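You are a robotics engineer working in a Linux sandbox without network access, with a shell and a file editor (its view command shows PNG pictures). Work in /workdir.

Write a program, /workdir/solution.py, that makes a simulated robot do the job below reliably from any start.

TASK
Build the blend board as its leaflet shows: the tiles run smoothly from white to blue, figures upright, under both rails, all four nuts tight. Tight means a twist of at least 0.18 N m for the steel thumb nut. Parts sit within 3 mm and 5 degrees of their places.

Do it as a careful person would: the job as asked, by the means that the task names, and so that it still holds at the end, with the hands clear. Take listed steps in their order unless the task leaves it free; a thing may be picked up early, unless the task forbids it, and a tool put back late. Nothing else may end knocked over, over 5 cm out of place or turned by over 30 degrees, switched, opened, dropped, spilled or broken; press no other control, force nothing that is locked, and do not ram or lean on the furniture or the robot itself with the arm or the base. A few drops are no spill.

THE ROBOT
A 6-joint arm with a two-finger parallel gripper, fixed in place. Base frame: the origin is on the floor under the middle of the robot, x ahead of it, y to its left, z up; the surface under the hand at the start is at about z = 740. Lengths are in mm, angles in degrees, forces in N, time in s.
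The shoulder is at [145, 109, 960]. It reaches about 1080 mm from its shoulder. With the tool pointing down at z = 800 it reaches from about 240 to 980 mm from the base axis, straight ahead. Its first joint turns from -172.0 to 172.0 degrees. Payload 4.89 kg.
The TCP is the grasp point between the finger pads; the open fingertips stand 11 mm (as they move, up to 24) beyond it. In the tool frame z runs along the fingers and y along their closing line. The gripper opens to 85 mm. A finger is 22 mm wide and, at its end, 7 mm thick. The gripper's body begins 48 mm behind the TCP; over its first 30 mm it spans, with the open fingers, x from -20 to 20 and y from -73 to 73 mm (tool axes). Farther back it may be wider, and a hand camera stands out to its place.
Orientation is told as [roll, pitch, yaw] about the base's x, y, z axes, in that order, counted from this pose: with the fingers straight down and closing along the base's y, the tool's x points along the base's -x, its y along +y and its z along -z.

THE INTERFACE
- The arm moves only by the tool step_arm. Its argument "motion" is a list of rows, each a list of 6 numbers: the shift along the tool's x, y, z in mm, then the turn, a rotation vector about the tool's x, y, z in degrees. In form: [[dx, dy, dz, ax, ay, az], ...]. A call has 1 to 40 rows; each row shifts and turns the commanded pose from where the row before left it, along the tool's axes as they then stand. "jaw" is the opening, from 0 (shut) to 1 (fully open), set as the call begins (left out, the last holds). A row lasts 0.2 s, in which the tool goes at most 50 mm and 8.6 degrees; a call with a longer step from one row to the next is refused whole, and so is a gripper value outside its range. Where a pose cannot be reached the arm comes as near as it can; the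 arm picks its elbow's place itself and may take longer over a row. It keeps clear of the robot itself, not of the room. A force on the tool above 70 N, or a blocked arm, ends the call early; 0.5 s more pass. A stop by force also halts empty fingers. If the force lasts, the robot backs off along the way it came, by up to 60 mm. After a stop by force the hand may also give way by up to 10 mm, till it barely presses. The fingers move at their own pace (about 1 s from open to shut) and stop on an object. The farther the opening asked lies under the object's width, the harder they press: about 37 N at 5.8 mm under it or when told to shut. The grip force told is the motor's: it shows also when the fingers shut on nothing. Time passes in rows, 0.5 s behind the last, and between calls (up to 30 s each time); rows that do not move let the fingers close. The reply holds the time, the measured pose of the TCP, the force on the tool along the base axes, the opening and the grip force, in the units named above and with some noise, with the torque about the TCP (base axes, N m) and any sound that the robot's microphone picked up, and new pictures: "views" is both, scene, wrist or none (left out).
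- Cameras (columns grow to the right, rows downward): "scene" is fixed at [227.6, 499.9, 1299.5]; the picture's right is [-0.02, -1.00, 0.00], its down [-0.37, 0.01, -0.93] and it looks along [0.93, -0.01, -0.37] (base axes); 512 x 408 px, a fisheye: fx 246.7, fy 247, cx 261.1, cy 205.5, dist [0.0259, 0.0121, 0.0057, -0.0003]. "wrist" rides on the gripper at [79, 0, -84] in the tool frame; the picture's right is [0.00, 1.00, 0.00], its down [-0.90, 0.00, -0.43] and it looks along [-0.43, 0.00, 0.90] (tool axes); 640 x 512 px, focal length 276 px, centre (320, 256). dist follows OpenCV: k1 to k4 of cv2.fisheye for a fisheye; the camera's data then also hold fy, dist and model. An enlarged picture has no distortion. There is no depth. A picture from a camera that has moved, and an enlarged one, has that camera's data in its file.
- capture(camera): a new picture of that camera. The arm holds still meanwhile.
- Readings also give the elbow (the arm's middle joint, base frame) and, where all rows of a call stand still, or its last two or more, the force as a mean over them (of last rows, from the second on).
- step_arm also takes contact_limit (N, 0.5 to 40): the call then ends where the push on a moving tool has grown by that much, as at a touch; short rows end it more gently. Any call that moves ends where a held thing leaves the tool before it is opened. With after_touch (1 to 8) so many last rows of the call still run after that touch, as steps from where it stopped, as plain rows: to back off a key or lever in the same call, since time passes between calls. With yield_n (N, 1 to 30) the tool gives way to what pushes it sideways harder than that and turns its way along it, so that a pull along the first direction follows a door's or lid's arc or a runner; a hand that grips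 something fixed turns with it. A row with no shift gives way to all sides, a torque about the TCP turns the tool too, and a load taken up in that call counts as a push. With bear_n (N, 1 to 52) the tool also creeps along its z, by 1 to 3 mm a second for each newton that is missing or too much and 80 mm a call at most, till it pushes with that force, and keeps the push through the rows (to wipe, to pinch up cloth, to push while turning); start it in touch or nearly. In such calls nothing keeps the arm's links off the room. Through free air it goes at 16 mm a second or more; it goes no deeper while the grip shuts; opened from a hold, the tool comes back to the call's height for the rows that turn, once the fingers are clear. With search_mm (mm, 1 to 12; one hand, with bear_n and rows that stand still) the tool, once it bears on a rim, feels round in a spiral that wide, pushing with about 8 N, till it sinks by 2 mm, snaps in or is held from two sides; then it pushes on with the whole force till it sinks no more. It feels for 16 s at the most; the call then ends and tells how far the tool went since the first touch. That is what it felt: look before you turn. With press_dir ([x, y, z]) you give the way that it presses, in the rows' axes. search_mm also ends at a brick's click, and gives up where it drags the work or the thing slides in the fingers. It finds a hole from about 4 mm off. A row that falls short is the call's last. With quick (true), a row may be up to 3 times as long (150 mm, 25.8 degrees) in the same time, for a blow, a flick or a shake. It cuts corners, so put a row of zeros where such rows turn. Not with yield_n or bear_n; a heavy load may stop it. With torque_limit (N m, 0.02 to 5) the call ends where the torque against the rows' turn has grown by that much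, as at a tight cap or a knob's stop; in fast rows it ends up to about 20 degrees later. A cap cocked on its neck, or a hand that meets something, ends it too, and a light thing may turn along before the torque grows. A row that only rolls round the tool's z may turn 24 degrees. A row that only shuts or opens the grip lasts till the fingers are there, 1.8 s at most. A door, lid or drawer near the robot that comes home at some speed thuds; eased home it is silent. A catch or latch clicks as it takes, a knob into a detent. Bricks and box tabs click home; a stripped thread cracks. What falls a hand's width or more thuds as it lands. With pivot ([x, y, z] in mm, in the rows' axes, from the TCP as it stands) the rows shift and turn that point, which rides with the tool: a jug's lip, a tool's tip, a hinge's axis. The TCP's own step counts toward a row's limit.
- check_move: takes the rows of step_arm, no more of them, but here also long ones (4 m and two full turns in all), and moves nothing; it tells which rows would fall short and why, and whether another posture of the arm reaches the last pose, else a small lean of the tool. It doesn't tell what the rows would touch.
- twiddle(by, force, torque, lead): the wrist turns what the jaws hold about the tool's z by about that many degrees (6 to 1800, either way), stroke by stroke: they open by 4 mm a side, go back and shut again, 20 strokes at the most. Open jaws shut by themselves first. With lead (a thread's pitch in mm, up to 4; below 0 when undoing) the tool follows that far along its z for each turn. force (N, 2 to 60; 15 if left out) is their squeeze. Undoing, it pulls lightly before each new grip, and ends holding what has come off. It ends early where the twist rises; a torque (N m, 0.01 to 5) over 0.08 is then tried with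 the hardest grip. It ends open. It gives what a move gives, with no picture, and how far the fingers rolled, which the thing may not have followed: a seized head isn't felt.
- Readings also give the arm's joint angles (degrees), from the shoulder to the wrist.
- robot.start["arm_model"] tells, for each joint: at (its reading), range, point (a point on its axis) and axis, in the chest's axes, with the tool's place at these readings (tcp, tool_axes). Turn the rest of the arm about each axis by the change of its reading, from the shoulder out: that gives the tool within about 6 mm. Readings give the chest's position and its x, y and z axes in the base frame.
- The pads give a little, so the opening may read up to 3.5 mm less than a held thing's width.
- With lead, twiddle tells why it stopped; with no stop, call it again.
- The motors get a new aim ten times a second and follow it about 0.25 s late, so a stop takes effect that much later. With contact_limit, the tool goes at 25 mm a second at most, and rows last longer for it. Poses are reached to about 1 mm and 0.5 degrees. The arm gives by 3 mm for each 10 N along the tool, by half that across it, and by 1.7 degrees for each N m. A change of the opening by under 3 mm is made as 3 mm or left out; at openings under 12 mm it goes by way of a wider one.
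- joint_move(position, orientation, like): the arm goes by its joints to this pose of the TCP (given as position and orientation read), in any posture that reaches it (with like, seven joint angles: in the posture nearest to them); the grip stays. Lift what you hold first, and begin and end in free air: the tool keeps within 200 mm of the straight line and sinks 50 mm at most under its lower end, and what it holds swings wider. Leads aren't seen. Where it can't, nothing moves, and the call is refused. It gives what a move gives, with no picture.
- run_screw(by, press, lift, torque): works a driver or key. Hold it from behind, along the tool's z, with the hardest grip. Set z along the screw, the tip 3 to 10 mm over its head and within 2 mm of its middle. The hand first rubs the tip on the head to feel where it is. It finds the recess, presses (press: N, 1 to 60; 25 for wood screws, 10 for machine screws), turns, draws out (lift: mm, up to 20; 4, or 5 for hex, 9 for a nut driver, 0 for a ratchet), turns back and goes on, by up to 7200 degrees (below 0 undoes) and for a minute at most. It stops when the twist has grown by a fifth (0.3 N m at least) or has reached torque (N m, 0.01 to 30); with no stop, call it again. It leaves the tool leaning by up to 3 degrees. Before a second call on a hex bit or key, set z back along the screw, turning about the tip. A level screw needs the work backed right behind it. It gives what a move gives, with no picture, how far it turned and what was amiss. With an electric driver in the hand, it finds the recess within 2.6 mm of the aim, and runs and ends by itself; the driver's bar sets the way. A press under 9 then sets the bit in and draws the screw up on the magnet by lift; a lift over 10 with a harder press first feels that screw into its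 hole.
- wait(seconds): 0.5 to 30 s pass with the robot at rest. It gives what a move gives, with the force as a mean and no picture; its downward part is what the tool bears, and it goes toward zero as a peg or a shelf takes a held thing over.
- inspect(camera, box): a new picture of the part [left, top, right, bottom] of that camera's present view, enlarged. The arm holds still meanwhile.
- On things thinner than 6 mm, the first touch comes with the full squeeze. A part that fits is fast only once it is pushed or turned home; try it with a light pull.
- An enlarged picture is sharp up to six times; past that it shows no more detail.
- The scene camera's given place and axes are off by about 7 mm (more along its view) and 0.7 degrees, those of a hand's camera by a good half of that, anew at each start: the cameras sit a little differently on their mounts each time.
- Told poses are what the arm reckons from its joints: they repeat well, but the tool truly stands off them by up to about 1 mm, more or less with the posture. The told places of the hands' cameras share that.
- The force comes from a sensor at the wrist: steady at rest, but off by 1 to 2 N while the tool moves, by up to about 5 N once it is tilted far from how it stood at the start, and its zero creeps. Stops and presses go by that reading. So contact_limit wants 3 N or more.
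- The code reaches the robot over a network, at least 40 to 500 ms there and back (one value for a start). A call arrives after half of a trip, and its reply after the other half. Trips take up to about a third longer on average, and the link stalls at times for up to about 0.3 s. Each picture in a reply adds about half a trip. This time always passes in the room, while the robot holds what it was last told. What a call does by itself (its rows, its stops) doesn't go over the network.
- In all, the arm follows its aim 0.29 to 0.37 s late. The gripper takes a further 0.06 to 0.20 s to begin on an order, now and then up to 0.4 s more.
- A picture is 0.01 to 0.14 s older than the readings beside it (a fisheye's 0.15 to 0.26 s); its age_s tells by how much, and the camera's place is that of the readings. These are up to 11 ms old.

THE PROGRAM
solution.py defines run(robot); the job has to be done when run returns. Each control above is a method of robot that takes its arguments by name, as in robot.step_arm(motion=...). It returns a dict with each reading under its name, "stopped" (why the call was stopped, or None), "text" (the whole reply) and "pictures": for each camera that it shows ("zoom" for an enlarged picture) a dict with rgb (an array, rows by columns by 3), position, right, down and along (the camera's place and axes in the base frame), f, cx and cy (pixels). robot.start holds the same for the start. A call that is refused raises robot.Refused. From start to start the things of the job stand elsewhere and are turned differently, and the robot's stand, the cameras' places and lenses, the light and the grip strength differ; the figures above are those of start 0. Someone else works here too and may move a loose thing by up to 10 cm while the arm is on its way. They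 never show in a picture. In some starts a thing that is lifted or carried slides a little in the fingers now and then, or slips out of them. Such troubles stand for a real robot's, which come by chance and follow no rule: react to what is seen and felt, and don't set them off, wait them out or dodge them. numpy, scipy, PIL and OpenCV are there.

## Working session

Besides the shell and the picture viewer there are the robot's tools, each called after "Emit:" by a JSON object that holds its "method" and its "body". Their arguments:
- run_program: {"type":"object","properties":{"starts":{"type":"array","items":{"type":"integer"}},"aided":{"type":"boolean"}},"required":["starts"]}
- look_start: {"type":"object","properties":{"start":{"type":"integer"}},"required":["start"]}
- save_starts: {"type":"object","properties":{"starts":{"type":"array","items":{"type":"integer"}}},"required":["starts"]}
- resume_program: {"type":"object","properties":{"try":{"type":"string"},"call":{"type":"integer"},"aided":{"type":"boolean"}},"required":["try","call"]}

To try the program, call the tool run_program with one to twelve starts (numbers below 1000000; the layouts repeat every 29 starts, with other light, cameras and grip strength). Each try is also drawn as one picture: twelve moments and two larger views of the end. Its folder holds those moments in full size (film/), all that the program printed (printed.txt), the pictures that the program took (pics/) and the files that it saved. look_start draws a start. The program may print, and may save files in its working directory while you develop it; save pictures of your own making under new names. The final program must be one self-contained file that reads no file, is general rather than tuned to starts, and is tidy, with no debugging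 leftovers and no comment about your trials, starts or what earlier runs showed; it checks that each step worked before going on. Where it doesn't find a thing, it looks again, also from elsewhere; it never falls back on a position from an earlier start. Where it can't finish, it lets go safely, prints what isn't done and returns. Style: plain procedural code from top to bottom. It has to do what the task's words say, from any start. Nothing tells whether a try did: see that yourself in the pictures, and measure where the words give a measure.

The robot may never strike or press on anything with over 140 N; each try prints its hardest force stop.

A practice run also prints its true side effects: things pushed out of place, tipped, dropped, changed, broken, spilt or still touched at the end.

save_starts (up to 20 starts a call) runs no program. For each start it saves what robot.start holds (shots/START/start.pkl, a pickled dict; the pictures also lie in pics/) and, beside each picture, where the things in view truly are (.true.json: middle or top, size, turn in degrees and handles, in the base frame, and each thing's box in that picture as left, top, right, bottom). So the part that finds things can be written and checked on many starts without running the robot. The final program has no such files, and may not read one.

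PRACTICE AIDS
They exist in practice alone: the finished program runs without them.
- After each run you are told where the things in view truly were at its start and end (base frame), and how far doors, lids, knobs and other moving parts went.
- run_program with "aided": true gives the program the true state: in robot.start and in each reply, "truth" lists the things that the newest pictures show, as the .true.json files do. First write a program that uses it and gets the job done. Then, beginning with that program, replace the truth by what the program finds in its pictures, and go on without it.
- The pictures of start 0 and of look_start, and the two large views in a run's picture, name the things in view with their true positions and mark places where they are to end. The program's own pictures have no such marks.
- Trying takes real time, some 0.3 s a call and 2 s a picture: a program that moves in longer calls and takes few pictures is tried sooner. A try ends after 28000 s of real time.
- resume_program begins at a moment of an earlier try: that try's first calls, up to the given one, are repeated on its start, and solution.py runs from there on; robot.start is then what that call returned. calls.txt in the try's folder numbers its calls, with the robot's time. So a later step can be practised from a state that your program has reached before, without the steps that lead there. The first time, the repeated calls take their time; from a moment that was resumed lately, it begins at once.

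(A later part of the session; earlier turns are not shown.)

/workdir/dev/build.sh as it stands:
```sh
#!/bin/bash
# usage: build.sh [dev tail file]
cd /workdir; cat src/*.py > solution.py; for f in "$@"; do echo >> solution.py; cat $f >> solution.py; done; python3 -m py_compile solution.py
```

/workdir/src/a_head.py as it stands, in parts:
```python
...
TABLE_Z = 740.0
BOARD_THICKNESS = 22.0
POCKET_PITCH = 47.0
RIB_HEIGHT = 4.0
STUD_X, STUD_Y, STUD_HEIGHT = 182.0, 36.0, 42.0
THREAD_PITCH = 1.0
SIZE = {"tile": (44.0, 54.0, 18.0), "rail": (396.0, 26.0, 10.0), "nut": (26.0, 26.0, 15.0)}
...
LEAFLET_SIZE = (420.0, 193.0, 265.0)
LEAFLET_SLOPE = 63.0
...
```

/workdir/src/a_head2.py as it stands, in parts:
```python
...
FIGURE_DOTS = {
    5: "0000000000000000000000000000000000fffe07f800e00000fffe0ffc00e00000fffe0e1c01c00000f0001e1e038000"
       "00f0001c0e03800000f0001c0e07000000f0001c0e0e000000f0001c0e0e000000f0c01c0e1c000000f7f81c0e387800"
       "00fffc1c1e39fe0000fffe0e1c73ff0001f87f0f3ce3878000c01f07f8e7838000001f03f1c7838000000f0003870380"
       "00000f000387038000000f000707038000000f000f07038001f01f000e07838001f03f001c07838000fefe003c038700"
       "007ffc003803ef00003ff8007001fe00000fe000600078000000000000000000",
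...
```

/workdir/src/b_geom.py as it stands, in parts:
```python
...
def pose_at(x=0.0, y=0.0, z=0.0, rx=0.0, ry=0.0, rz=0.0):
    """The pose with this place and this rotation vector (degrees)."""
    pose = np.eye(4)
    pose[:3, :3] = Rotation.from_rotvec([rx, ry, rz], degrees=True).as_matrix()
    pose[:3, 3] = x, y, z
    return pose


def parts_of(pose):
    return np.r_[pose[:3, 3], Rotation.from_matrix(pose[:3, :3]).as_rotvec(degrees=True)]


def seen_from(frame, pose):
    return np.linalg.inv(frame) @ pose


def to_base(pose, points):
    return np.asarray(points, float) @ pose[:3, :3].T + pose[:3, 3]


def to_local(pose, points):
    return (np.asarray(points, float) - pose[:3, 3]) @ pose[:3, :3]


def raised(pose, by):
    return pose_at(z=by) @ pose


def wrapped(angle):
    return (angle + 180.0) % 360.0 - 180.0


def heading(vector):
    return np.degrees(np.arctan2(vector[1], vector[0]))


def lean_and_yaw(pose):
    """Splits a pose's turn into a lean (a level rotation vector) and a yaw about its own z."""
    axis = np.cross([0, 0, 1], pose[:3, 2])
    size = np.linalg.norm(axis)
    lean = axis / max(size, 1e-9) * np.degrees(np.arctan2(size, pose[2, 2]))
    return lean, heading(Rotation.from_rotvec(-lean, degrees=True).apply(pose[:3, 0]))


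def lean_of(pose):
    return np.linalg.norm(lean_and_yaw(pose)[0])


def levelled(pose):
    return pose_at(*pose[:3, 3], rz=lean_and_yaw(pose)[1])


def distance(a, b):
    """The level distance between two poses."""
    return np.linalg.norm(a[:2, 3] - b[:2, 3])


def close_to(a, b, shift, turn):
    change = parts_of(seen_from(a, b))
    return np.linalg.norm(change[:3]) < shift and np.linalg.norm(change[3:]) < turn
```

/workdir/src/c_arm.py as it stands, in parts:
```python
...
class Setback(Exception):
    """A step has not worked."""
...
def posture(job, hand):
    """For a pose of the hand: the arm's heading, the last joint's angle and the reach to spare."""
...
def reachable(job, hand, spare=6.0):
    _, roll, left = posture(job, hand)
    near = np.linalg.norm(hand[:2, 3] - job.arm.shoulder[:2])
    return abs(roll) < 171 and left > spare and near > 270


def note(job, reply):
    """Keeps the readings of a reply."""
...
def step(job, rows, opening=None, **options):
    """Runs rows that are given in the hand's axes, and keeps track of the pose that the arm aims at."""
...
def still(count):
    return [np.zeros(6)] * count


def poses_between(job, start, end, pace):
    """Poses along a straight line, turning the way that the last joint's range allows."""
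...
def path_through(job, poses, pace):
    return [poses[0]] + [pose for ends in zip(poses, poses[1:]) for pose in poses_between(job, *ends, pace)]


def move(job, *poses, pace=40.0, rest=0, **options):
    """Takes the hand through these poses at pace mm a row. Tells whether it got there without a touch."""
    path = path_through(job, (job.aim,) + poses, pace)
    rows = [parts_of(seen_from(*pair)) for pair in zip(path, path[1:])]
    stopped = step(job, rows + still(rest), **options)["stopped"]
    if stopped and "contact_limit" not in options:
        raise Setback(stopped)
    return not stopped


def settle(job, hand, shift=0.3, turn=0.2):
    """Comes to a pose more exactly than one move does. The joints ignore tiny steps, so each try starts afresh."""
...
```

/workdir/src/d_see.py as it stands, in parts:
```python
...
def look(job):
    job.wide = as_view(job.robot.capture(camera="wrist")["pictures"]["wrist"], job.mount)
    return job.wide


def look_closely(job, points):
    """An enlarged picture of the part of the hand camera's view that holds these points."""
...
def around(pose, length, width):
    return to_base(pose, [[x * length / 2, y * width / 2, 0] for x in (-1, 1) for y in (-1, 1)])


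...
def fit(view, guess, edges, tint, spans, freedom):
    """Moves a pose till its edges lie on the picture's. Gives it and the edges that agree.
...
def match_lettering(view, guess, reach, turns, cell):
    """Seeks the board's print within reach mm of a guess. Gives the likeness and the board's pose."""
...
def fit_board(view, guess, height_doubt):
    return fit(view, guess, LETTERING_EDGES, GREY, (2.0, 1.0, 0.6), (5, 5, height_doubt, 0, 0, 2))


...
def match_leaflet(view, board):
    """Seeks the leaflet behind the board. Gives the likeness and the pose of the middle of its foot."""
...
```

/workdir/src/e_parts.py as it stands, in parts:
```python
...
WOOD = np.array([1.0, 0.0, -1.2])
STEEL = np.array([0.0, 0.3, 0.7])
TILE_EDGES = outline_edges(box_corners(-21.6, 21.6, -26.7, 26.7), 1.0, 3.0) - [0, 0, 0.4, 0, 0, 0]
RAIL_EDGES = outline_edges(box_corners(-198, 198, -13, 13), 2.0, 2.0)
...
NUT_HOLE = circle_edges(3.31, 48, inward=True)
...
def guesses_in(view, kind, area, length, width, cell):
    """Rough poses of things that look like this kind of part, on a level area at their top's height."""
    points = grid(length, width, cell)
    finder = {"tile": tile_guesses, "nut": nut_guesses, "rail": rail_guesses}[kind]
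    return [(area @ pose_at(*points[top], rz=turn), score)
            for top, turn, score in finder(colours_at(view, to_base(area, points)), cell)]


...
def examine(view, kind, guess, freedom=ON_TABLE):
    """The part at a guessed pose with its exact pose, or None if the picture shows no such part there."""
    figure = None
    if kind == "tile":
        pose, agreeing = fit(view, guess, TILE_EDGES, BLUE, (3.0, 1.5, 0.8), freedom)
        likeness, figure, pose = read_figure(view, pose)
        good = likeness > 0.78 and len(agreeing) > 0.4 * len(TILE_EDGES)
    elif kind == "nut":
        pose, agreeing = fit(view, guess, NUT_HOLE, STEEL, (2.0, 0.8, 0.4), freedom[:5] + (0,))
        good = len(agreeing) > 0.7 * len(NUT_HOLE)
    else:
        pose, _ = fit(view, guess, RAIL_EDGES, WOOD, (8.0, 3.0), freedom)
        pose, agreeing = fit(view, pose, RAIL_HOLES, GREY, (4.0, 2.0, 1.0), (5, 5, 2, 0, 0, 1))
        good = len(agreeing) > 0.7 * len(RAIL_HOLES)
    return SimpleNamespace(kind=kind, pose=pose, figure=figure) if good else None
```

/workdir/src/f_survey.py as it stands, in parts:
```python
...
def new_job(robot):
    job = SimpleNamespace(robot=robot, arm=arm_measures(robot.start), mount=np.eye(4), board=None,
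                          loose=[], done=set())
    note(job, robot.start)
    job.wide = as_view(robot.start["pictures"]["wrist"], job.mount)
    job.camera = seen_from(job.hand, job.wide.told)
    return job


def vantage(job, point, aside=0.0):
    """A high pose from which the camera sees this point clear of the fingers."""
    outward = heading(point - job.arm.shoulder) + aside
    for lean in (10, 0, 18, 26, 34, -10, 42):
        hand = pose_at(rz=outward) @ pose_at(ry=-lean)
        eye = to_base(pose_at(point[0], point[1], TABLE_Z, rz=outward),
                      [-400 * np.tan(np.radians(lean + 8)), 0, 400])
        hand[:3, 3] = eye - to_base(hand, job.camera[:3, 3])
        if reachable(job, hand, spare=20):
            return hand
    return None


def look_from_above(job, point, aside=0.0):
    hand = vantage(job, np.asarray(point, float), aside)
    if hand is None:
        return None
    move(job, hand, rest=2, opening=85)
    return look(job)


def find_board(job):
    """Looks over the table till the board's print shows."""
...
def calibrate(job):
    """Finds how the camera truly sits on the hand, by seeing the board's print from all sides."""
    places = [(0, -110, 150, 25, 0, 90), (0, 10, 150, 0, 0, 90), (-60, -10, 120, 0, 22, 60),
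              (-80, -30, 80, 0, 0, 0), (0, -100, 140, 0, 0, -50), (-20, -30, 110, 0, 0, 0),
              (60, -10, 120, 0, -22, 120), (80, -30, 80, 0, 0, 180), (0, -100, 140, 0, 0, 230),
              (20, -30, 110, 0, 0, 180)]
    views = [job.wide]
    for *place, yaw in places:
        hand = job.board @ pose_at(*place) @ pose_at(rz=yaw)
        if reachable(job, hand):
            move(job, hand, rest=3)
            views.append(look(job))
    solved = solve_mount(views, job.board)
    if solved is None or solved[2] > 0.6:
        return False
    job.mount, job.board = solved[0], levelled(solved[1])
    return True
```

```bash
cd /workdir && python3 - <<'E'
def sub(f,a,b):
    s=open(f).read();assert a in s,(f,a);open(f,'w').write(s.replace(a,b))
sub('src/e_parts.py','''    return SimpleNamespace(kind=kind, pose=pose, figure=figure) if good else None
''','''    return SimpleNamespace(kind=kind, pose=pose, figure=figure, eye=view.camera[:3, 3]) if good else None


def part_near(view, kind, pose, reach):
    """The part of this kind that lies within reach mm of a pose, however it is turned, or None."""
    length, width, _ = SIZE[kind]
    margin, cell, least = {"tile": (50, 0.8, 0.6), "nut": (20, 0.5, 0.5), "rail": (120, 2.0, 0)}[kind]
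    for guess, score in guesses_in(view, kind, levelled(pose), length + 2 * reach + margin,
                                   width + 2 * reach + margin, cell):
        part = score > least and distance(guess, pose) < reach and examine(view, kind, guess)
        if part:
            part.score = score  #D
            return part
    return None


def crossing(first, second):
    """Where a part is, from two sightings: the point where their lines meet, and by how much they miss."""
    ways = np.column_stack([part.pose[:3, 3] - part.eye for part in (first, second)])
    along = np.linalg.lstsq(ways * [1, -1], second.eye - first.eye, rcond=None)[0]
    points = [first.eye, second.eye] + (ways * along).T
    return points[1], np.linalg.norm(points[1] - points[0])
''')
E
cat > src/f_clear.py <<'E'


# ---------------------------------------------------------------- keeping clear

def tip_length(opening):
    """How far the fingertips stand beyond the TCP: they swing on links of 57 mm."""
    return np.sqrt(57.0 ** 2 - (opening / 2 - 5) ** 2) - 33.1


def block(spacing, *spans):
    axes = [np.linspace(low, high, int((high - low) / spacing) + 2) for low, high in spans]
    return np.stack(np.meshgrid(*axes), -1).reshape(-1, 3)


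def hand_points(opening):
    """Points that fill the fingers, the gripper's body and the camera."""
    tip, inner = -tip_length(opening), opening / 2
    finger = np.vstack([block(6, (-11, 11), (inner, inner + 8), (tip, tip + 36)),
                        block(8, (-14, 14), (inner, inner + 18), (tip + 30, tip + 44)),
                        block(10, (-20, 20), (inner, inner + 31), (tip + 44, 78))])
    return np.vstack([finger, finger * [1, -1, 1], block(20, (-42, 62), (-50, 50), (70, 240)),
                      block(12, (-104, -40), (-24, 24), (72, 125))])


def moving_points(job):
    """The hand with what it holds."""
    if not job.held:
        return hand_points(85.0)
    length, width, height = SIZE[job.held.kind]
    part = block(12, (-length / 2, length / 2), (-width / 2, width / 2), (-height, 0))
    return np.vstack([hand_points(job.width), to_base(job.held.grip, part)])


def clearance(job, points, but=None):
    """The least distance of these points from the board, its studs, the loose parts and the leaflet."""
    boxes = [(part.pose, SIZE[part.kind][:2]) for part in job.loose + job.built if part is not but]
    boxes += [(job.board @ pose_at(y=-7, z=RIB_HEIGHT), (400, 130))]
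    boxes += [(job.board @ pose_at(x, y, STUD_HEIGHT), (12, 12)) for x, y in STUDS]
    gaps = []
    for top, size in boxes:
        local = to_local(top, points)
        outside = np.column_stack([abs(local[:, :2]) - np.array(size) / 2, local[:, 2]])
        gaps.append(np.linalg.norm(np.maximum(outside, 0), axis=1).min())
    if job.leaflet is not None:
        local = to_local(job.leaflet @ pose_at(rx=LEAFLET_SLOPE), points)
        outside = np.column_stack([abs(local[:, 0]) - LEAFLET_SIZE[0] / 2 - 4, local[:, 2] - 3,
                                   points[:, 2] - TABLE_Z - LEAFLET_SIZE[2]])
        gaps.append(np.linalg.norm(np.maximum(outside, 0), axis=1).min())
    return min(gaps)


def drawn_in(job, hand):
    """This pose, or one just so much nearer to the shoulder that the arm reaches it."""
    inward = (job.arm.shoulder - hand[:3, 3])[:2]
    for _ in range(100):
        if posture(job, hand)[2] > 6:
            break
        hand = pose_at(*3 * inward / np.linalg.norm(inward)) @ hand
    return hand


def travel(job, goal, **options):
    """Goes up, across and down to a pose, on the shortest of some ways that is clear of all things."""
    points, ways = moving_points(job), []
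    frame = job.board if job.leaflet is None else job.leaflet
    for limit in (1000, 0, -60, -120, -180, -240, -300):
        for height in (45, 60, 90) if job.held else (90,):
            ends = [drawn_in(job, raised(hand, max(0, TABLE_Z + height - to_base(hand, points)[:, 2].min())))
                    for hand in (job.aim, goal)]
            detour = [pose_at(*frame[:3, 1] * min(0, limit - seen_from(frame, end)[1, 3])) @ end for end in ends]
            way = [ends[0], *detour, ends[1]]
            path = path_through(job, way, 20)
            gap = min(clearance(job, to_base(hand, points)) for hand in path)
            ways.append((gap + min(0, min(posture(job, hand)[2] for hand in path)), way))
            if ways[-1][0] > 14:
                break
        if ways[-1][0] > 14:
            break
    gap, way = max(ways, key=lambda way: round(way[0]))
    if gap <= 14: D("tight travel", gap)  #D
    move(job, *way, goal, pace=25 if job.held else 40, **options)
E
git mv 2>/dev/null; mv src/f_survey.py src/g_survey.py; python3 - <<'E'
def sub(f,a,b):
    s=open(f).read();assert a in s,(f,a);open(f,'w').write(s.replace(a,b))
sub('/workdir/src/a_head.py','THREAD_PITCH = 1.0','STUDS = [(-STUD_X, STUD_Y), (STUD_X, STUD_Y), (-STUD_X, -STUD_Y), (STUD_X, -STUD_Y)]\nTHREAD_PITCH = 1.0')
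sub('/workdir/src/c_arm.py','''    return [poses[0]] + [pose for ends in zip(poses, poses[1:]) for pose in poses_between(job, *ends, pace)]
''','''    path = [poses[0]]
    for pose in poses[1:]:
        if not close_to(path[-1], pose, 0.01, 0.01):
            path += poses_between(job, path[-1], pose, pace)
    return path
''')
sub('/workdir/src/c_arm.py','rows + still(rest), **options','rows + still(rest) or still(1), **options')
f='/workdir/src/g_survey.py'
sub(f,'''board=None,
                          loose=[], done=set())
    note(job, robot.start)
''','''board=None,
                          leaflet=None, loose=[], built=[], held=None, lost_at=None)
    note(job, robot.start)
    job.aim = job.hand
''')
sub(f,'''        if reachable(job, hand, spare=20):
            return hand
    return None
''','''        if reachable(job, hand, spare=20):
            return hand
    return None
''')
sub(f,'''    if hand is None:
        return None
    move(job, hand, rest=2, opening=85)
    return look(job)
''','''    if hand is not None and job.board is None:
        move(job, hand, rest=2)
    elif hand is not None:
        travel(job, hand, rest=2)
    if not job.held and job.width < 80:
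        step(job, still(1), opening=85)
    return look(job)
''')
sub(f,'''            move(job, hand, rest=3)
            views''','''            move(job, hand, rest=3)
            views''')
sub(f,'''        if reachable(job, hand):
            move(job, hand, rest=3)''','''        if reachable(job, hand) and clearance(job, to_base(hand, moving_points(job))) > 20:
            travel(job, hand, rest=3)''')
sub(f,'''    job.mount, job.board = solved[0], levelled(solved[1])
''','''    job.mount, job.board = solved[0], levelled(solved[1])
    job.table = job.board[2, 3] - BOARD_THICKNESS - PRINT_HEIGHT
    D("mount", parts_of(job.mount), "board", parts_of(job.board), solved[2], len(views))  #D
''')
sub('/workdir/src/a_head.py','POCKET_PITCH','PRINT_HEIGHT = 0.5\nPOCKET_PITCH')
open(f,'a').write('''

def find_leaflet(job):
    for x, aside in ((60, 0), (160, 0), (60, 25), (60, -25)):
        view = look_from_above(job, to_base(job.board, [x, 120, 0]), aside)
        likeness, foot = match_leaflet(view, job.board)
        D("leaflet", likeness, parts_of(seen_from(job.board, foot))[[0, 1, 5]])  #D
        if likeness > 0.72:
            job.leaflet = foot
            return True
    return False


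def check_board(job, least=150):
    """Brings the board's pose up to date from where the hand is. Tells whether it was near its old place."""
    view = look(job)
    guesses = (job.board, match_lettering(view, job.board, 12, (-2, -1, 0, 1, 2), 1.0)[1])
    fits = [fit_board(view, guess, 0.5) for guess in guesses]
    pose, agreeing = max(fits, key=lambda fitted: len(fitted[1]))
    D(" board", parts_of(seen_from(job.board, pose))[[0, 1, 2, 5]], len(agreeing), (abs(agreeing[:, 3]) > 0.3).sum())  #D
    if len(agreeing) > least:
        job.board = pose
    return len(agreeing) > least


def remember(job, part):
    job.loose = [other for other in job.loose if not (
        other.kind == part.kind and (distance(other.pose, part.pose) < 20 or part.figure and part.figure == other.figure))]
    job.loose.append(part)


def scan(job, point, aside=0.0):
    """Looks down on a place and notes the loose parts round it."""
    view = look_from_above(job, point, aside)
    for kind, length, width, cell, least in (("rail", 800, 620, 2.0, 0), ("tile", 520, 520, 1.5, 0.68),
                                             ("nut", 520, 520, 1.0, 0.58)):
        area = pose_at(point[0], point[1], job.table + SIZE[kind][2], rz=heading(job.board[:3, 0]))
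        for guess, score in guesses_in(view, kind, area, length, width, cell):
            known = any(part.kind == kind and distance(part.pose, guess) < 8 for part in job.loose)
            if known or score < least:
                continue
            if kind == "rail":
                part = examine(view, kind, guess)
            else:
                part = part_near(look_closely(job, around(guess, 90, 90)), kind, guess, 10)
            D(" scan", kind, score, to_local(job.board, guess[:3, 3])[:2], part and part.figure, bool(part))  #D
            if part:
                remember(job, part)


def missing(job, kind):
    return sum(place.kind == kind for place in PLACES) - sum(part.kind == kind for part in job.loose + job.built)


def survey(job, aside=0.0):
    """Looks all round the board, till no part is missing."""
    for x, y in ((-300, 120), (0, 120), (300, 120), (300, -230), (0, -230), (-300, -230)):
        if any(missing(job, kind) > 0 for kind in SIZE):
            scan(job, to_base(job.board, [x, y, 0]), aside)
''')
open('/workdir/src/a_head2.py','a').write('''
# Where the parts' tops belong on the board, in the leaflet's order.
PLACES = (
    [SimpleNamespace(kind="tile", figure=figure, at=((k - 3) * POCKET_PITCH, 0.0, 17.5), name=f"the {figure}% tile")
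     for k, figure in enumerate(FIGURE_DOTS)]
    + [SimpleNamespace(kind="rail", figure=None, at=(0.0, y, 27.5), name=f"the {side} rail")
       for side, y in (("back", STUD_Y), ("front", -STUD_Y))]
    + [SimpleNamespace(kind="nut", figure=None, at=(x, y, 42.5), name=f"nut {k + 1}")
       for k, (x, y) in enumerate(STUDS)])
''')
E
cat > src/h_pick.py <<'E'


# ---------------------------------------------------------------- taking and putting down

def grasp_of(kind, width, floor, yaw, pitch=0, roll=0, along=0):
    """A way to grip a part, with the lowest corner of the fingertips floor mm over its underside."""
    tip = tip_length(width)
    hand = pose_at(x=along, rz=yaw) @ pose_at(rx=roll) @ pose_at(ry=pitch) @ pose_at(z=tip - 5)
    corners = [[x, y * (width / 2 + 8), -tip] for x in (-11, 11) for y in (-1, 1)]
    hand = raised(hand, floor - SIZE[kind][2] - to_base(hand, corners)[:, 2].min())
    final = pitch == 0 and along == 0 and width == SIZE[kind][1] and (kind == "nut" or yaw % 180 == 0)
    askew = 0 if kind == "nut" else abs(wrapped(4 * yaw)) / 4
    return SimpleNamespace(hand=hand, width=width, final=final,
                           cost=60 * (not final) + abs(pitch) + 3 * abs(roll) + abs(along) / 5 + 2 * askew)


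# Only a "final" grip suits the board. The others reach farther, or into tighter places, to bring a part nearer.
PITCHES = (0, 8, -8, 16, -16, 24, -24, 32, -32, 40, -40, 48, -48, 56, -56)
GRASPS = {
    "tile": [grasp_of("tile", SIZE["tile"][1 - side % 2], 3.0 if pitch else 6.5, 90 * side + askew, pitch)
             for side in range(4) for askew in (0, 9, -9) for pitch in PITCHES],
    "nut": [grasp_of("nut", SIZE["nut"][1], 2.5 if pitch else 4.5, yaw, pitch)
            for yaw in range(0, 360, 12) for pitch in PITCHES],
    "rail": [grasp_of("rail", SIZE["rail"][1], 1.5 if roll else 2.0, yaw, pitch, roll, along)
             for yaw in (0, 180) for roll in (0, 2, -2, 4, -4, 6, -6, 8, -8, 10, -10)
             for along, pitch in ((0, 0), (0, 16), (0, -16), (0, 32), (60, 0), (-60, 0), (120, 0), (-120, 0))]}


def hover_over(job, hand, height):
    return drawn_in(job, raised(hand, height))


def best_grasp(job, part, shunned=()):
    """The plainest grip on a part that the arm reaches with room for the hand, or None."""
    best, least = None, np.inf
    for grasp in sorted(GRASPS[part.kind], key=lambda grasp: grasp.cost):
        hand = levelled(part.pose) @ grasp.hand
        if grasp.cost > least:
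            break
        if not reachable(job, raised(hand, 25)) or any(close_to(hand, other, 15, 25) for other in shunned):
            continue
        points = to_base(hand, hand_points(grasp.width + 10))
        gap = min(clearance(job, points, but=part), to_base(hand, [-104, 0, 72])[2] - job.table - 25)
        cost = grasp.cost + abs(posture(job, hand)[1]) / 30 + 100 / max(gap, 0.1) ** 0.8
        if gap > 1 and cost < least:
            best, least = grasp, cost
            job.gap = gap  #D
    return best


def forget(job, part):
    job.loose = [other for other in job.loose if other is not part]


def look_before_taking(job, part, grasp):
    """Measures a part's pose from two places over it; the second is close above the grip."""
    length, width, height = SIZE[part.kind]
    sightings = []
    for ahead, above in ((-50, 170),) if part.kind == "rail" else ((30, 90), (0, 40)):
        hand = hover_over(job, levelled(part.pose) @ grasp.hand @ pose_at(x=ahead), above)
        if sightings:
            move(job, hand, rest=2)
        else:
            travel(job, hand, rest=2, opening=85)
        view = look(job) if part.kind == "rail" else look_closely(job, around(part.pose, length + 30, width + 30))
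        seen = part_near(view, part.kind, part.pose, 15)
        if not seen or seen.figure != part.figure:
            forget(job, part)
            job.lost_at = part.pose
            raise Setback(f"the {part.kind} is not where it was")
        if part.kind != "tile":
            turns = (0, 180) if part.kind == "rail" else (heading(part.pose[:3, 0]) - heading(seen.pose[:3, 0]),)
            seen.pose = max((seen.pose @ pose_at(rz=turn) for turn in turns), key=lambda pose: pose[:3, 0] @ part.pose[:3, 0])
        shift = parts_of(seen_from(part.pose, seen.pose))
        part.pose = seen.pose
        if abs(shift[5]) > 5:
            raise Setback(f"the {part.kind} has been turned")
        sightings.append(seen)
    if len(sightings) == 2:
        point, miss = crossing(*sightings)
        D(" sight", [s.score for s in sightings], shift[[0, 1, 5]], "dz", point[2] - job.table - height, "miss", miss)  #D


def take(job, part):
    """Grips a part and lifts it a little."""
    grasp = best_grasp(job, part, job.shunned)
    if grasp is None:
        job.shunned = []
        raise Setback(f"there is no way to grip the {part.kind}")
    D("take", part.kind, part.figure, to_local(job.board, part.pose[:3, 3])[:2], "lean", lean_of(grasp.hand), "w", grasp.width, "gap", job.gap, "posture", posture(job, part.pose @ grasp.hand))  #D
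    look_before_taking(job, part, grasp)
    hand = levelled(part.pose) @ grasp.hand
    move(job, hover_over(job, hand, 40), raised(hand, 24), opening=grasp.width + 10, rest=3)
    if not move(job, raised(hand, 16), hand, pace=2, contact_limit=5, rest=1):
        job.shunned.append(hand)
        raise Setback(f"the hand touched something beside the {part.kind}")
    step(job, still(5), opening=grasp.width - 8)
    forget(job, part)
    grip = seen_from(job.hand, part.pose)
    job.held = SimpleNamespace(kind=part.kind, figure=part.figure, width=grasp.width, final=grasp.final,
                               grip=squared(grip, part.kind))
    move(job, raised(hand, 25), pace=10)


def squared(grip, kind):
    """A part's pose in the hand once the pads have centred it and turned its sides flat to them."""
    grip = grip.copy()
    if kind != "nut":
        across = max((sign * grip[:3, axis] for axis in (0, 1) for sign in (1, -1)), key=lambda way: way[1])
        grip[:3, :3] = Rotation.from_rotvec(np.cross(across, [0, 1, 0])).as_matrix() @ grip[:3, :3]
    grip[1, 3] = 0
    return grip


def hand_for(job, pose):
    """The pose of the hand that brings the held part to this one."""
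    return pose @ np.linalg.inv(job.held.grip)


def release(job, lift=45):
    opening, job.held = job.held.width + 10, None
    step(job, still(4), opening=opening)
    move(job, raised(job.aim, 18), hover_over(job, job.aim, lift), pace=12, rest=2)


def free_spots(job):
    """Poses on the table before the board where the held part can be left and then gripped well."""
    held, spots = job.held, []
    length, width, height = SIZE[held.kind]
    now = levelled(job.hand @ held.grip)
    outline = block(10, (-length / 2, length / 2), (-width / 2, width / 2), (-height, 0))
    for x in range(-240, 241, 30):
        for y in range(-300, -109, 15):
            spot = now.copy()
            spot[:3, 3] = *to_base(job.board, [x, y, 0])[:2], job.table + height
            room = clearance(job, to_base(spot, outline))
            if room > 10 and abs(x) + length / 2 < 270:
                spots.append((distance(spot, now) / 30 - min(room, 55), spot))
    for _, spot in sorted(spots, key=lambda spot: spot[0]):
        for turn in (0, 15, -15, 30, -30, 60, -60):
            part = SimpleNamespace(kind=held.kind, figure=held.figure, pose=spot @ pose_at(rz=turn))
            hand = hand_for(job, part.pose)
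            same_side = abs(posture(job, hand)[1] - posture(job, job.hand)[1]) < 120
            points = np.vstack([to_base(hand, hand_points(held.width + 10)), to_base(part.pose, outline)])
            if reachable(job, hand, 30) and same_side and clearance(job, points) > 10:
                grasp = best_grasp(job, part)
                if grasp and grasp.final:
                    yield part


def put_down(job):
    """Leaves the held part on a free spot of the table."""
    taken = []
    for part in free_spots(job):
        if any(distance(part.pose, other) < 70 for other in taken):
            continue
        hand = hand_for(job, part.pose)
        travel(job, raised(hand, 26))
        if move(job, raised(hand, 6), pace=4, contact_limit=4):
            move(job, raised(hand, -1), pace=1, contact_limit=4, rest=1)
        D(" put down", to_local(job.board, part.pose[:3, 3])[:2], job.hand[2, 3] - hand[2, 3])  #D
        if job.hand[2, 3] < hand[2, 3] + 8:
            release(job)
            remember(job, part)
            return part
        taken.append(part.pose)
    raise Setback("there is no free spot on the table")


def seek(job, place):
    """A loose part that suits a place; looks for one if none is known."""
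    searches = [lambda aside=aside: scan(job, job.lost_at[:3, 3], aside) for aside in (0, 40) if job.lost_at is not None]
    searches += [lambda aside=aside: survey(job, aside) for aside in (0, 30, -30)]
    for search in [lambda: None] + searches:
        search()
        suiting = [part for part in job.loose if (part.kind, part.figure) == (place.kind, place.figure)]
        if suiting:
            return min(suiting, key=lambda part: distance(part.pose, job.board @ pose_at(*place.at)))
    raise Setback(f"no {place.kind} for it is to be seen")


def fetch(job, place):
    """Ends with the part for a place in the hand, in a grip that suits the board."""
    take(job, seek(job, place))
    if not job.held.final:
        take(job, put_down(job))
    if not job.held.final:
        raise Setback(f"the {place.kind} cannot be gripped squarely")
E
cat > src/i_build.py <<'E'


# ---------------------------------------------------------------- building

HELD_EDGES = {"tile": TILE_EDGES[abs(TILE_EDGES[:, 0]) > 13], "nut": NUT_HOLE,
              "rail": RAIL_EDGES[(abs(RAIL_EDGES[:, 0]) > 20) & (abs(RAIL_EDGES[:, 0]) < 110)]}


def check_grip(job):
    """Measures how the held part sits in the fingers now."""
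    held = job.held
    length, width, _ = SIZE[held.kind]
    guess, edges = job.hand @ held.grip, HELD_EDGES[held.kind]
    tint, freedom, least = {"tile": (None, (5, 3, 2, 0.5, 5, 1), 0.6), "nut": (STEEL, (5, 3, 1, 0, 15, 0), 0.7),
                            "rail": (WOOD, (0, 3, 2, 0, 5, 2), 0.35)}[held.kind]
    view = look(job) if held.kind == "rail" else look_closely(job, around(guess, length + 24, width + 24))
    fits = []
    for sunk, tipped in ((0, 0), (3, 0), (0, 8), (0, -8), (6, 0), (-3, 0), (3, 16), (3, -16), (9, 0)):
        fits.append(fit(view, guess @ pose_at(z=-sunk, ry=tipped), edges, tint, (3.0, 2.0, 1.0, 0.5), freedom))
        if len(fits[-1][1]) > 1.35 * least * len(edges):
            break
    pose, agreeing = max(fits, key=lambda fitted: len(fitted[1]))
    D(" grip", parts_of(seen_from(guess, pose)), len(agreeing) / len(edges), len(fits))  #D
    if len(agreeing) < least * len(edges):
        raise Setback(f"the {held.kind} has shifted in the fingers")
    held.grip = seen_from(job.hand, pose)
    if lean_of(held.grip) > 12:
        raise Setback(f"the {held.kind} has tipped in the fingers")


def bring_over_board(job, pose):
    """Carries the held part to a pose over the board (in the board's frame) and looks at the board."""
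    for _ in range(3):
        travel(job, drawn_in(job, levelled(hand_for(job, job.board @ pose))), rest=3)
        if check_board(job):
            return
        if not find_board(job):
            break
    raise Setback("the board is not to be seen")


def tile_pose(job, place, sideways, height, tilt):
    """A tile over its pocket, tilted down toward one corner, which is moved toward the pocket's corner."""
    length, width, thickness = SIZE["tile"]
    corner = np.array([length / 2, -width / 2, -thickness])
    moved = corner + place.at + [sideways, -sideways, height]
    return job.board @ pose_at(*moved, rx=5 * tilt, ry=6 * tilt) @ pose_at(*-corner)


def lay_tile(job, place):
    """Dips one corner of the tile into its pocket, slides it into the pocket's corner and lays it flat."""
    bring_over_board(job, pose_at(place.at[0], -10, 75))
    move(job, hand_for(job, tile_pose(job, place, -1.0, 24, 1)), pace=20, rest=3)
    check_board(job)
    check_grip(job)
    settle(job, hand_for(job, tile_pose(job, place, -1.0, 21, 1)), 0.4, 0.25)
    dipped = (move(job, hand_for(job, tile_pose(job, place, -1.0, 7, 1)), pace=2.5, contact_limit=4)
              and move(job, hand_for(job, tile_pose(job, place, -1.0, 1.7, 1)), pace=1, contact_limit=4, rest=1))
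    D(" dip", dipped, job.tries, parts_of(seen_from(tile_pose(job, place, -1.0, 1.7, 1), job.hand @ job.held.grip)), job.force)  #D
    if not dipped and (job.hand @ job.held.grip)[2, 3] > tile_pose(job, place, -1.0, 3.0, 1)[2, 3]:
        raise Setback("the tile met the pocket's rim")
    laid = move(job, *(hand_for(job, tile_pose(job, place, *way)) for way in ((0.9, 1.7, 1), (0.9, 1.2, 0.3), (0.3, 0.5, 0))),
                pace=0.7, contact_limit=15, rest=1)
    D(" laid", laid, parts_of(seen_from(tile_pose(job, place, 0, 0, 0), job.hand @ job.held.grip)), job.force)  #D
    release(job)
    check_board(job)
    goal = job.board @ pose_at(*place.at)
    part = examine(look_closely(job, around(goal, 70, 80)), "tile", goal, (5, 5, 4, 8, 8, 5))
    D(" SEAT", part and parts_of(seen_from(goal, part.pose)))  #D
    if not part or part.figure != place.figure or not close_to(goal, part.pose, 2.5, 3):
        job.lost_at = goal
        if part:
            remember(job, part)
        raise Setback("the tile is not flat in its pocket")


def lay_rail(job, place):
    """Lowers the rail over its two studs; where it meets their tips, it tries a little aside."""
    yaw = 0 if (job.hand @ job.held.grip)[:3, 0] @ job.board[:3, 0] > 0 else 180
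    bring_over_board(job, pose_at(0, -10, 110, rz=yaw))
    move(job, hand_for(job, job.board @ pose_at(0, -10, 66, rz=yaw)), pace=20, rest=3)
    check_board(job)
    for x, y in ((0, 0), (0, 0), (1.2, 0), (-1.2, 0), (0, 1), (0, -1), (2.5, 0), (-2.5, 0), (3.8, 0), (-3.8, 0)):
        goal = job.board @ pose_at(x, y) @ pose_at(*place.at, rz=yaw)
        move(job, hand_for(job, raised(goal, 36)), pace=10, rest=3)
        check_grip(job)
        settle(job, hand_for(job, raised(goal, 30)), 0.3, 0.08)
        e = parts_of(seen_from(goal, job.hand @ job.held.grip))  #D
        move(job, hand_for(job, raised(goal, -1)), pace=1.5, contact_limit=4, rest=1)
        above = seen_from(goal, job.hand @ job.held.grip)[2, 3]
        D(" rail", (x, y), job.tries, e, above, job.force)  #D
        if above < 2.5:
            release(job)
            return
        move(job, raised(job.aim, 36 - above), pace=5)
    raise Setback("the rail does not go over its studs")


def start_nut(job, place):
    """Sets the nut on the tip of its stud."""
    job.held.grip = job.held.grip @ pose_at(rz=-lean_and_yaw(job.held.grip)[1])
    x, y, _ = place.at
    yaw = 90 + 35 * np.sign(x)
    on_tip = pose_at(x, y, STUD_HEIGHT - PRINT_HEIGHT + SIZE["nut"][2], rz=yaw)
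    bring_over_board(job, raised(on_tip, 45))
    move(job, hand_for(job, job.board @ raised(on_tip, 10)), pace=20, rest=3)
    check_board(job)
    for aside in ((0, 0),):
        check_grip(job)
        goal = job.board @ on_tip @ pose_at(*aside)
        settle(job, hand_for(job, raised(goal, 3)))
        move(job, hand_for(job, raised(goal, -9)), pace=0.6, contact_limit=3, rest=1)
        D(" nut", job.tries, parts_of(seen_from(goal, job.hand @ job.held.grip)), job.force)  #D
        check_grip(job)
        D(" nut now", parts_of(seen_from(goal, job.hand @ job.held.grip)))  #D


def fasten_nut(job, place):
    start_nut(job, place)
    job.held = None
    for _ in range(10):
        reply = note(job, job.robot.twiddle(by=1800, lead=THREAD_PITCH, torque=0.3, force=15))
        job.aim = job.hand
        D(" twiddle", reply["stopped"], reply.get("fingers rolled"), reply.get("strokes"), parts_of(seen_from(job.board @ pose_at(*place.at), job.hand)), job.width)  #D
        look_closely(job, around(job.board @ pose_at(*place.at), 50, 50))  #D
        if reply["stopped"]:
            break
    move(job, raised(job.aim, 18), hover_over(job, job.aim, 45), pace=12, rest=2)


def build(job, place):
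    """Brings a part to its place, with fresh attempts after setbacks. Tells whether it is there."""
    for _ in range(6):
        try:
            if job.held:
                put_down(job)
            fetch(job, place)
            {"tile": lay_tile, "rail": lay_rail, "nut": fasten_nut}[place.kind](job, place)
            job.built.append(SimpleNamespace(kind=place.kind, pose=job.board @ pose_at(*place.at)))
            return True
        except Setback as setback:
            print(f"{place.name}: {setback}")
            D("SETBACK")  #D
    return False


def run(robot):
    job = new_job(robot)
    robot.job = job  #D
    if not (find_board(job) and find_leaflet(job) and calibrate(job) and find_leaflet(job)):
        print("Nothing is built: the board and its leaflet were not found.")
        return
    survey(job)
    for place in PLACES:
        if place.kind not in DO: continue  #D
        if not build(job, place):
            print("Not done:", place.name)
            break
    look_from_above(job, job.board[:3, 3])
E
sed -i 's/held=None, lost_at=None)/held=None, lost_at=None, shunned=[])/' src/g_survey.py
cat > dev/tail.py <<'E'


import pickle as _pickle, time as _time, traceback as _tb
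_S = SimpleNamespace(t=0, n=0, log=[], T={}, last=None, t0=_time.time())
def _f(x):
    if isinstance(x, (list, tuple, np.ndarray)): return '[' + ' '.join(_f(v) for v in x) + ']'
    if isinstance(x, (float, np.floating)): return f'{x:.2f}' if abs(x) < 10 else f'{x:.1f}' if abs(x) < 50 else f'{x:.0f}'
    return str(x)
def D(*a):
    with open('log.txt', 'a') as f: print(f'{_S.n}/{_S.t:.0f}', *[_f(x) for x in a], file=f)
_print = print
def print(*a, **k):
    if not k: D('PRINT', *a)
    _print(*a, **k)
class _Proxy:
    def __init__(s, r): s.__dict__.update(r=r, start=r.start, Refused=r.Refused)
    def __getattr__(s, name):
        def call(**k):
            r = getattr(s.r, name)(**k); _S.n += 1; _S.t = r.get('t', _S.t)
            _S.log.append((name, {a: b for a, b in k.items() if a != 'motion'}, {a: b for a, b in r.items() if a not in ('pictures', 'text')}))
            extra = [l for l in r['text'].split('\n') if any(w in l for w in ('sound', 'heard', 'short', 'thud'))]
            if extra: D('TEXT', *extra)
            return r
        return call
_run = run
def run(robot):
    p = _Proxy(robot)
    try: _run(p)
    except Exception: D(_tb.format_exc()); raise
    finally:
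        j = p.job; D('END real', _time.time() - _S.t0, 'cpu', _time.process_time())
        _pickle.dump(dict(log=_S.log, start={k: v for k, v in robot.start.items() if k != 'pictures'}, job={k: v for k, v in vars(j).items() if k not in ('robot', 'wide')}), open('data.pkl', 'wb'))
E
echo 'DO=("tile",)' > dev/do.py; dev/build.sh dev/tail.py dev/do.py; python3 -c "
import time;t=time.time();import solution;print(time.time()-t)"
```

```text
0.4152402877807617
```

Emit:
{"method": "run_program", "body": {"starts": [0,2,19,14], "aided": true}}

```text
start 0: the program ran to its end; ended at 492 s after 277 calls; force stops 0; side effects: none; picture: runs/010_start0/film.png
truly, at the start (base frame, mm): blend board middle [801.0, 12.0, 772.0], turned -88.0 degrees; canvas tile middle [658.0, -283.0, 749.0], turned 167.0 degrees; canvas tile middle [572.0, 148.0, 749.0], turned -152.0 degrees; canvas tile middle [790.0, -271.0, 749.0], turned 169.0 degrees; canvas tile middle [890.0, 299.0, 749.0], turned -36.0 degrees; canvas tile middle [575.0, 57.0, 749.0], turned -49.0 degrees; canvas tile middle [483.0, 150.0, 749.0], turned 33.0 degrees; canvas tile middle [970.0, 270.0, 749.0], turned 21.0 degrees; clamp rail middle [920.0, -19.0, 745.0], turned -90.0 degrees; clamp rail middle [693.0, -9.0, 745.0], turned -88.0 degrees; steel thumb nut middle [1066.0, 260.0, 747.0], turned 12.0 degrees; steel thumb nut middle [633.0, -116.0, 747.0], turned 140.0 degrees; steel thumb nut middle [977.0, -77.0, 747.0], turned -132.0 degrees; steel thumb nut middle [928.0, -266.0, 747.0], turned -95.0 degrees; blue pot lid middle [705.0, -436.0, 746.0], turned -90.0 degrees
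truly, at the end (base frame, mm): blend board middle [801.0, 12.0, 772.0], turned -88.0 degrees; canvas tile middle [803.0, 154.0, 771.0], turned -88.0 degrees; canvas tile middle [805.0, 106.0, 771.0], turned -88.0 degrees; canvas tile middle [807.0, 59.0, 771.0], turned -88.0 degrees; canvas tile middle [808.0, 12.0, 771.0], turned -88.0 degrees; canvas tile middle [810.0, -34.0, 771.0], turned -88.0 degrees; canvas tile middle [812.0, -81.0, 771.0], turned -88.0 degrees; canvas tile middle [813.0, -128.0, 771.0], turned -88.0 degrees; clamp rail middle [920.0, -19.0, 745.0], turned -90.0 degrees; clamp rail middle [693.0, -9.0, 745.0], turned -88.0 degrees; steel thumb nut middle [1066.0, 260.0, 747.0], turned 12.0 degrees; steel thumb nut middle [633.0, -116.0, 747.0], turned 140.0 degrees; steel thumb nut middle [977.0, -77.0, 747.0], turned -132.0 degrees; steel thumb nut middle [928.0, -266.0, 747.0], turned -95.0 degrees; blend board leaflet middle [1129.0, -10.0, 873.0], turned -90.0 degrees
the 35% tile: the tile met the pocket's rim
the 50% tile: the tile is not flat in its pocket

start 2: the program ran to its end; ended at 409 s after 224 calls; force stops 0; side effects: none; picture: runs/010_start2/film.png
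truly, at the start (base frame, mm): blend board middle [756.0, -141.0, 772.0], turned -91.0 degrees; canvas tile middle [781.0, -397.0, 749.0], turned -180.0 degrees; canvas tile middle [797.0, 145.0, 749.0], turned 7.0 degrees; canvas tile middle [505.0, -231.0, 749.0], turned -32.0 degrees; canvas tile middle [727.0, 157.0, 749.0], turned -15.0 degrees; canvas tile middle [614.0, -407.0, 749.0], turned 92.0 degrees; canvas tile middle [840.0, 232.0, 749.0], turned -132.0 degrees; canvas tile middle [598.0, 136.0, 749.0], turned -22.0 degrees; clamp rail middle [855.0, -192.0, 745.0], turned -90.0 degrees; clamp rail middle [651.0, -126.0, 745.0], turned -91.0 degrees; steel thumb nut middle [603.0, 251.0, 747.0], turned 143.0 degrees; steel thumb nut middle [595.0, -12.0, 747.0], turned -151.0 degrees; steel thumb nut middle [777.0, -469.0, 747.0], turned -59.0 degrees; steel thumb nut middle [479.0, -304.0, 747.0], turned -36.0 degrees
truly, at the end (base frame, mm): blend board middle [756.0, -141.0, 772.0], turned -91.0 degrees; canvas tile middle [766.0, 0.0, 771.0], turned -91.0 degrees; canvas tile middle [765.0, -48.0, 771.0], turned -91.0 degrees; canvas tile middle [764.0, -94.0, 771.0], turned -91.0 degrees; canvas tile middle [763.0, -141.0, 771.0], turned -91.0 degrees; canvas tile middle [762.0, -188.0, 771.0], turned -91.0 degrees; canvas tile middle [761.0, -235.0, 771.0], turned -91.0 degrees; canvas tile middle [761.0, -282.0, 771.0], turned -91.0 degrees; clamp rail middle [855.0, -192.0, 745.0], turned -90.0 degrees; clamp rail middle [651.0, -126.0, 745.0], turned -91.0 degrees; steel thumb nut middle [603.0, 251.0, 747.0], turned 143.0 degrees; steel thumb nut middle [595.0, -12.0, 747.0], turned -151.0 degrees; steel thumb nut middle [777.0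, -469.0, 747.0], turned -59.0 degrees; steel thumb nut middle [479.0, -304.0, 747.0], turned -36.0 degrees; blend board leaflet middle [1025.0, -183.0, 873.0], turned -94.0 degrees
the 20% tile: the tile is not where it was

start 19: the program ran to its end; ended at 543 s after 285 calls; force stops 0; side effects: none; picture: runs/010_start19/film.png
truly, at the start (base frame, mm): blend board middle [857.0, -121.0, 772.0], turned -84.0 degrees; canvas tile middle [890.0, -388.0, 749.0], turned -89.0 degrees; canvas tile middle [1049.0, 216.0, 749.0], turned -141.0 degrees; canvas tile middle [679.0, -426.0, 749.0], turned -140.0 degrees; canvas tile middle [699.0, 210.0, 749.0], turned 17.0 degrees; canvas tile middle [1037.0, -157.0, 749.0], turned 5.0 degrees; canvas tile middle [658.0, -67.0, 749.0], turned -58.0 degrees; canvas tile middle [865.0, 164.0, 749.0], turned -92.0 degrees; clamp rail middle [980.0, -110.0, 745.0], turned -90.0 degrees; clamp rail middle [740.0, -95.0, 745.0], turned 90.0 degrees; steel thumb nut middle [829.0, 238.0, 747.0], turned 179.0 degrees; steel thumb nut middle [1050.0, -58.0, 747.0], turned -1.0 degrees; steel thumb nut middle [702.0, -336.0, 747.0], turned 59.0 degrees; steel thumb nut middle [667.0, -143.0, 747.0], turned -78.0 degrees
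truly, at the end (base frame, mm): blend board middle [857.0, -121.0, 772.0], turned -84.0 degrees; canvas tile middle [850.0, 20.0, 771.0], turned -84.0 degrees; canvas tile middle [855.0, -27.0, 771.0], turned -84.0 degrees; canvas tile middle [859.0, -74.0, 771.0], turned -84.0 degrees; canvas tile middle [864.0, -121.0, 771.0], turned -84.0 degrees; canvas tile middle [869.0, -168.0, 771.0], turned -84.0 degrees; canvas tile middle [874.0, -214.0, 771.0], turned -84.0 degrees; canvas tile middle [878.0, -260.0, 771.0], turned -84.0 degrees; clamp rail middle [980.0, -110.0, 745.0], turned -90.0 degrees; clamp rail middle [740.0, -95.0, 745.0], turned 90.0 degrees; steel thumb nut middle [829.0, 238.0, 747.0], turned 179.0 degrees; steel thumb nut middle [1050.0, -58.0, 747.0], turned -1.0 degrees; steel thumb nut middle [702.0, -336.0, 747.0], turned 59.0 degrees; steel thumb nut middle [667.0, -143.0, 747.0], turned -78.0 degrees; blend board leaflet middle [1179.0, -110.0, 873.0], turned -90.0 degrees
the 35% tile: the tile met the pocket's rim
the 95% tile: the tile met the pocket's rim

start 14: the program ran to its end; ended at 281 s after 145 calls; force stops 0; side effects: none; picture: runs/010_start14/film.png
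truly, at the start (base frame, mm): blend board middle [717.0, -305.0, 772.0], turned -136.0 degrees; canvas tile middle [531.0, -593.0, 749.0], turned 24.0 degrees; canvas tile middle [1025.0, -96.0, 749.0], turned -162.0 degrees; canvas tile middle [720.0, -528.0, 749.0], turned 133.0 degrees; canvas tile middle [564.0, -52.0, 749.0], turned 67.0 degrees; canvas tile middle [641.0, -585.0, 749.0], turned -29.0 degrees; canvas tile middle [577.0, -163.0, 749.0], turned 112.0 degrees; canvas tile middle [843.0, -59.0, 749.0], turned 53.0 degrees; clamp rail middle [792.0, -382.0, 745.0], turned -135.0 degrees; clamp rail middle [655.0, -210.0, 745.0], turned -132.0 degrees; steel thumb nut middle [718.0, 38.0, 747.0], turned 62.0 degrees; steel thumb nut middle [700.0, 103.0, 747.0], turned 137.0 degrees; steel thumb nut middle [545.0, -513.0, 747.0], turned -59.0 degrees; steel thumb nut middle [419.0, -419.0, 747.0], turned -49.0 degrees
truly, at the end (base frame, mm): blend board middle [717.0, -305.0, 772.0], turned -136.0 degrees; canvas tile middle [824.0, -213.0, 771.0], turned -136.0 degrees; canvas tile middle [789.0, -245.0, 771.0], turned -136.0 degrees; canvas tile middle [749.0, -284.0, 773.0], turned -136.0 degrees; canvas tile middle [564.0, -52.0, 749.0], turned 67.0 degrees; canvas tile middle [641.0, -585.0, 749.0], turned -29.0 degrees; canvas tile middle [577.0, -163.0, 749.0], turned 112.0 degrees; canvas tile middle [843.0, -59.0, 749.0], turned 53.0 degrees; clamp rail middle [792.0, -382.0, 745.0], turned -135.0 degrees; clamp rail middle [655.0, -210.0, 745.0], turned -132.0 degrees; steel thumb nut middle [718.0, 38.0, 747.0], turned 62.0 degrees; steel thumb nut middle [700.0, 103.0, 747.0], turned 137.0 degrees; steel thumb nut middle [545.0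, -513.0, 747.0], turned -59.0 degrees; steel thumb nut middle [419.0, -419.0, 747.0], turned -49.0 degrees; blend board leaflet middle [933.0, -522.0, 873.0], turned -135.0 degrees
the 35% tile: the tile is not flat in its pocket
the 35% tile: there is no way to grip the tile
the 35% tile: there is no way to grip the tile
the 35% tile: there is no way to grip the tile
the 35% tile: there is no way to grip the tile
the 35% tile: there is no way to grip the tile
Not done: the 35% tile
```

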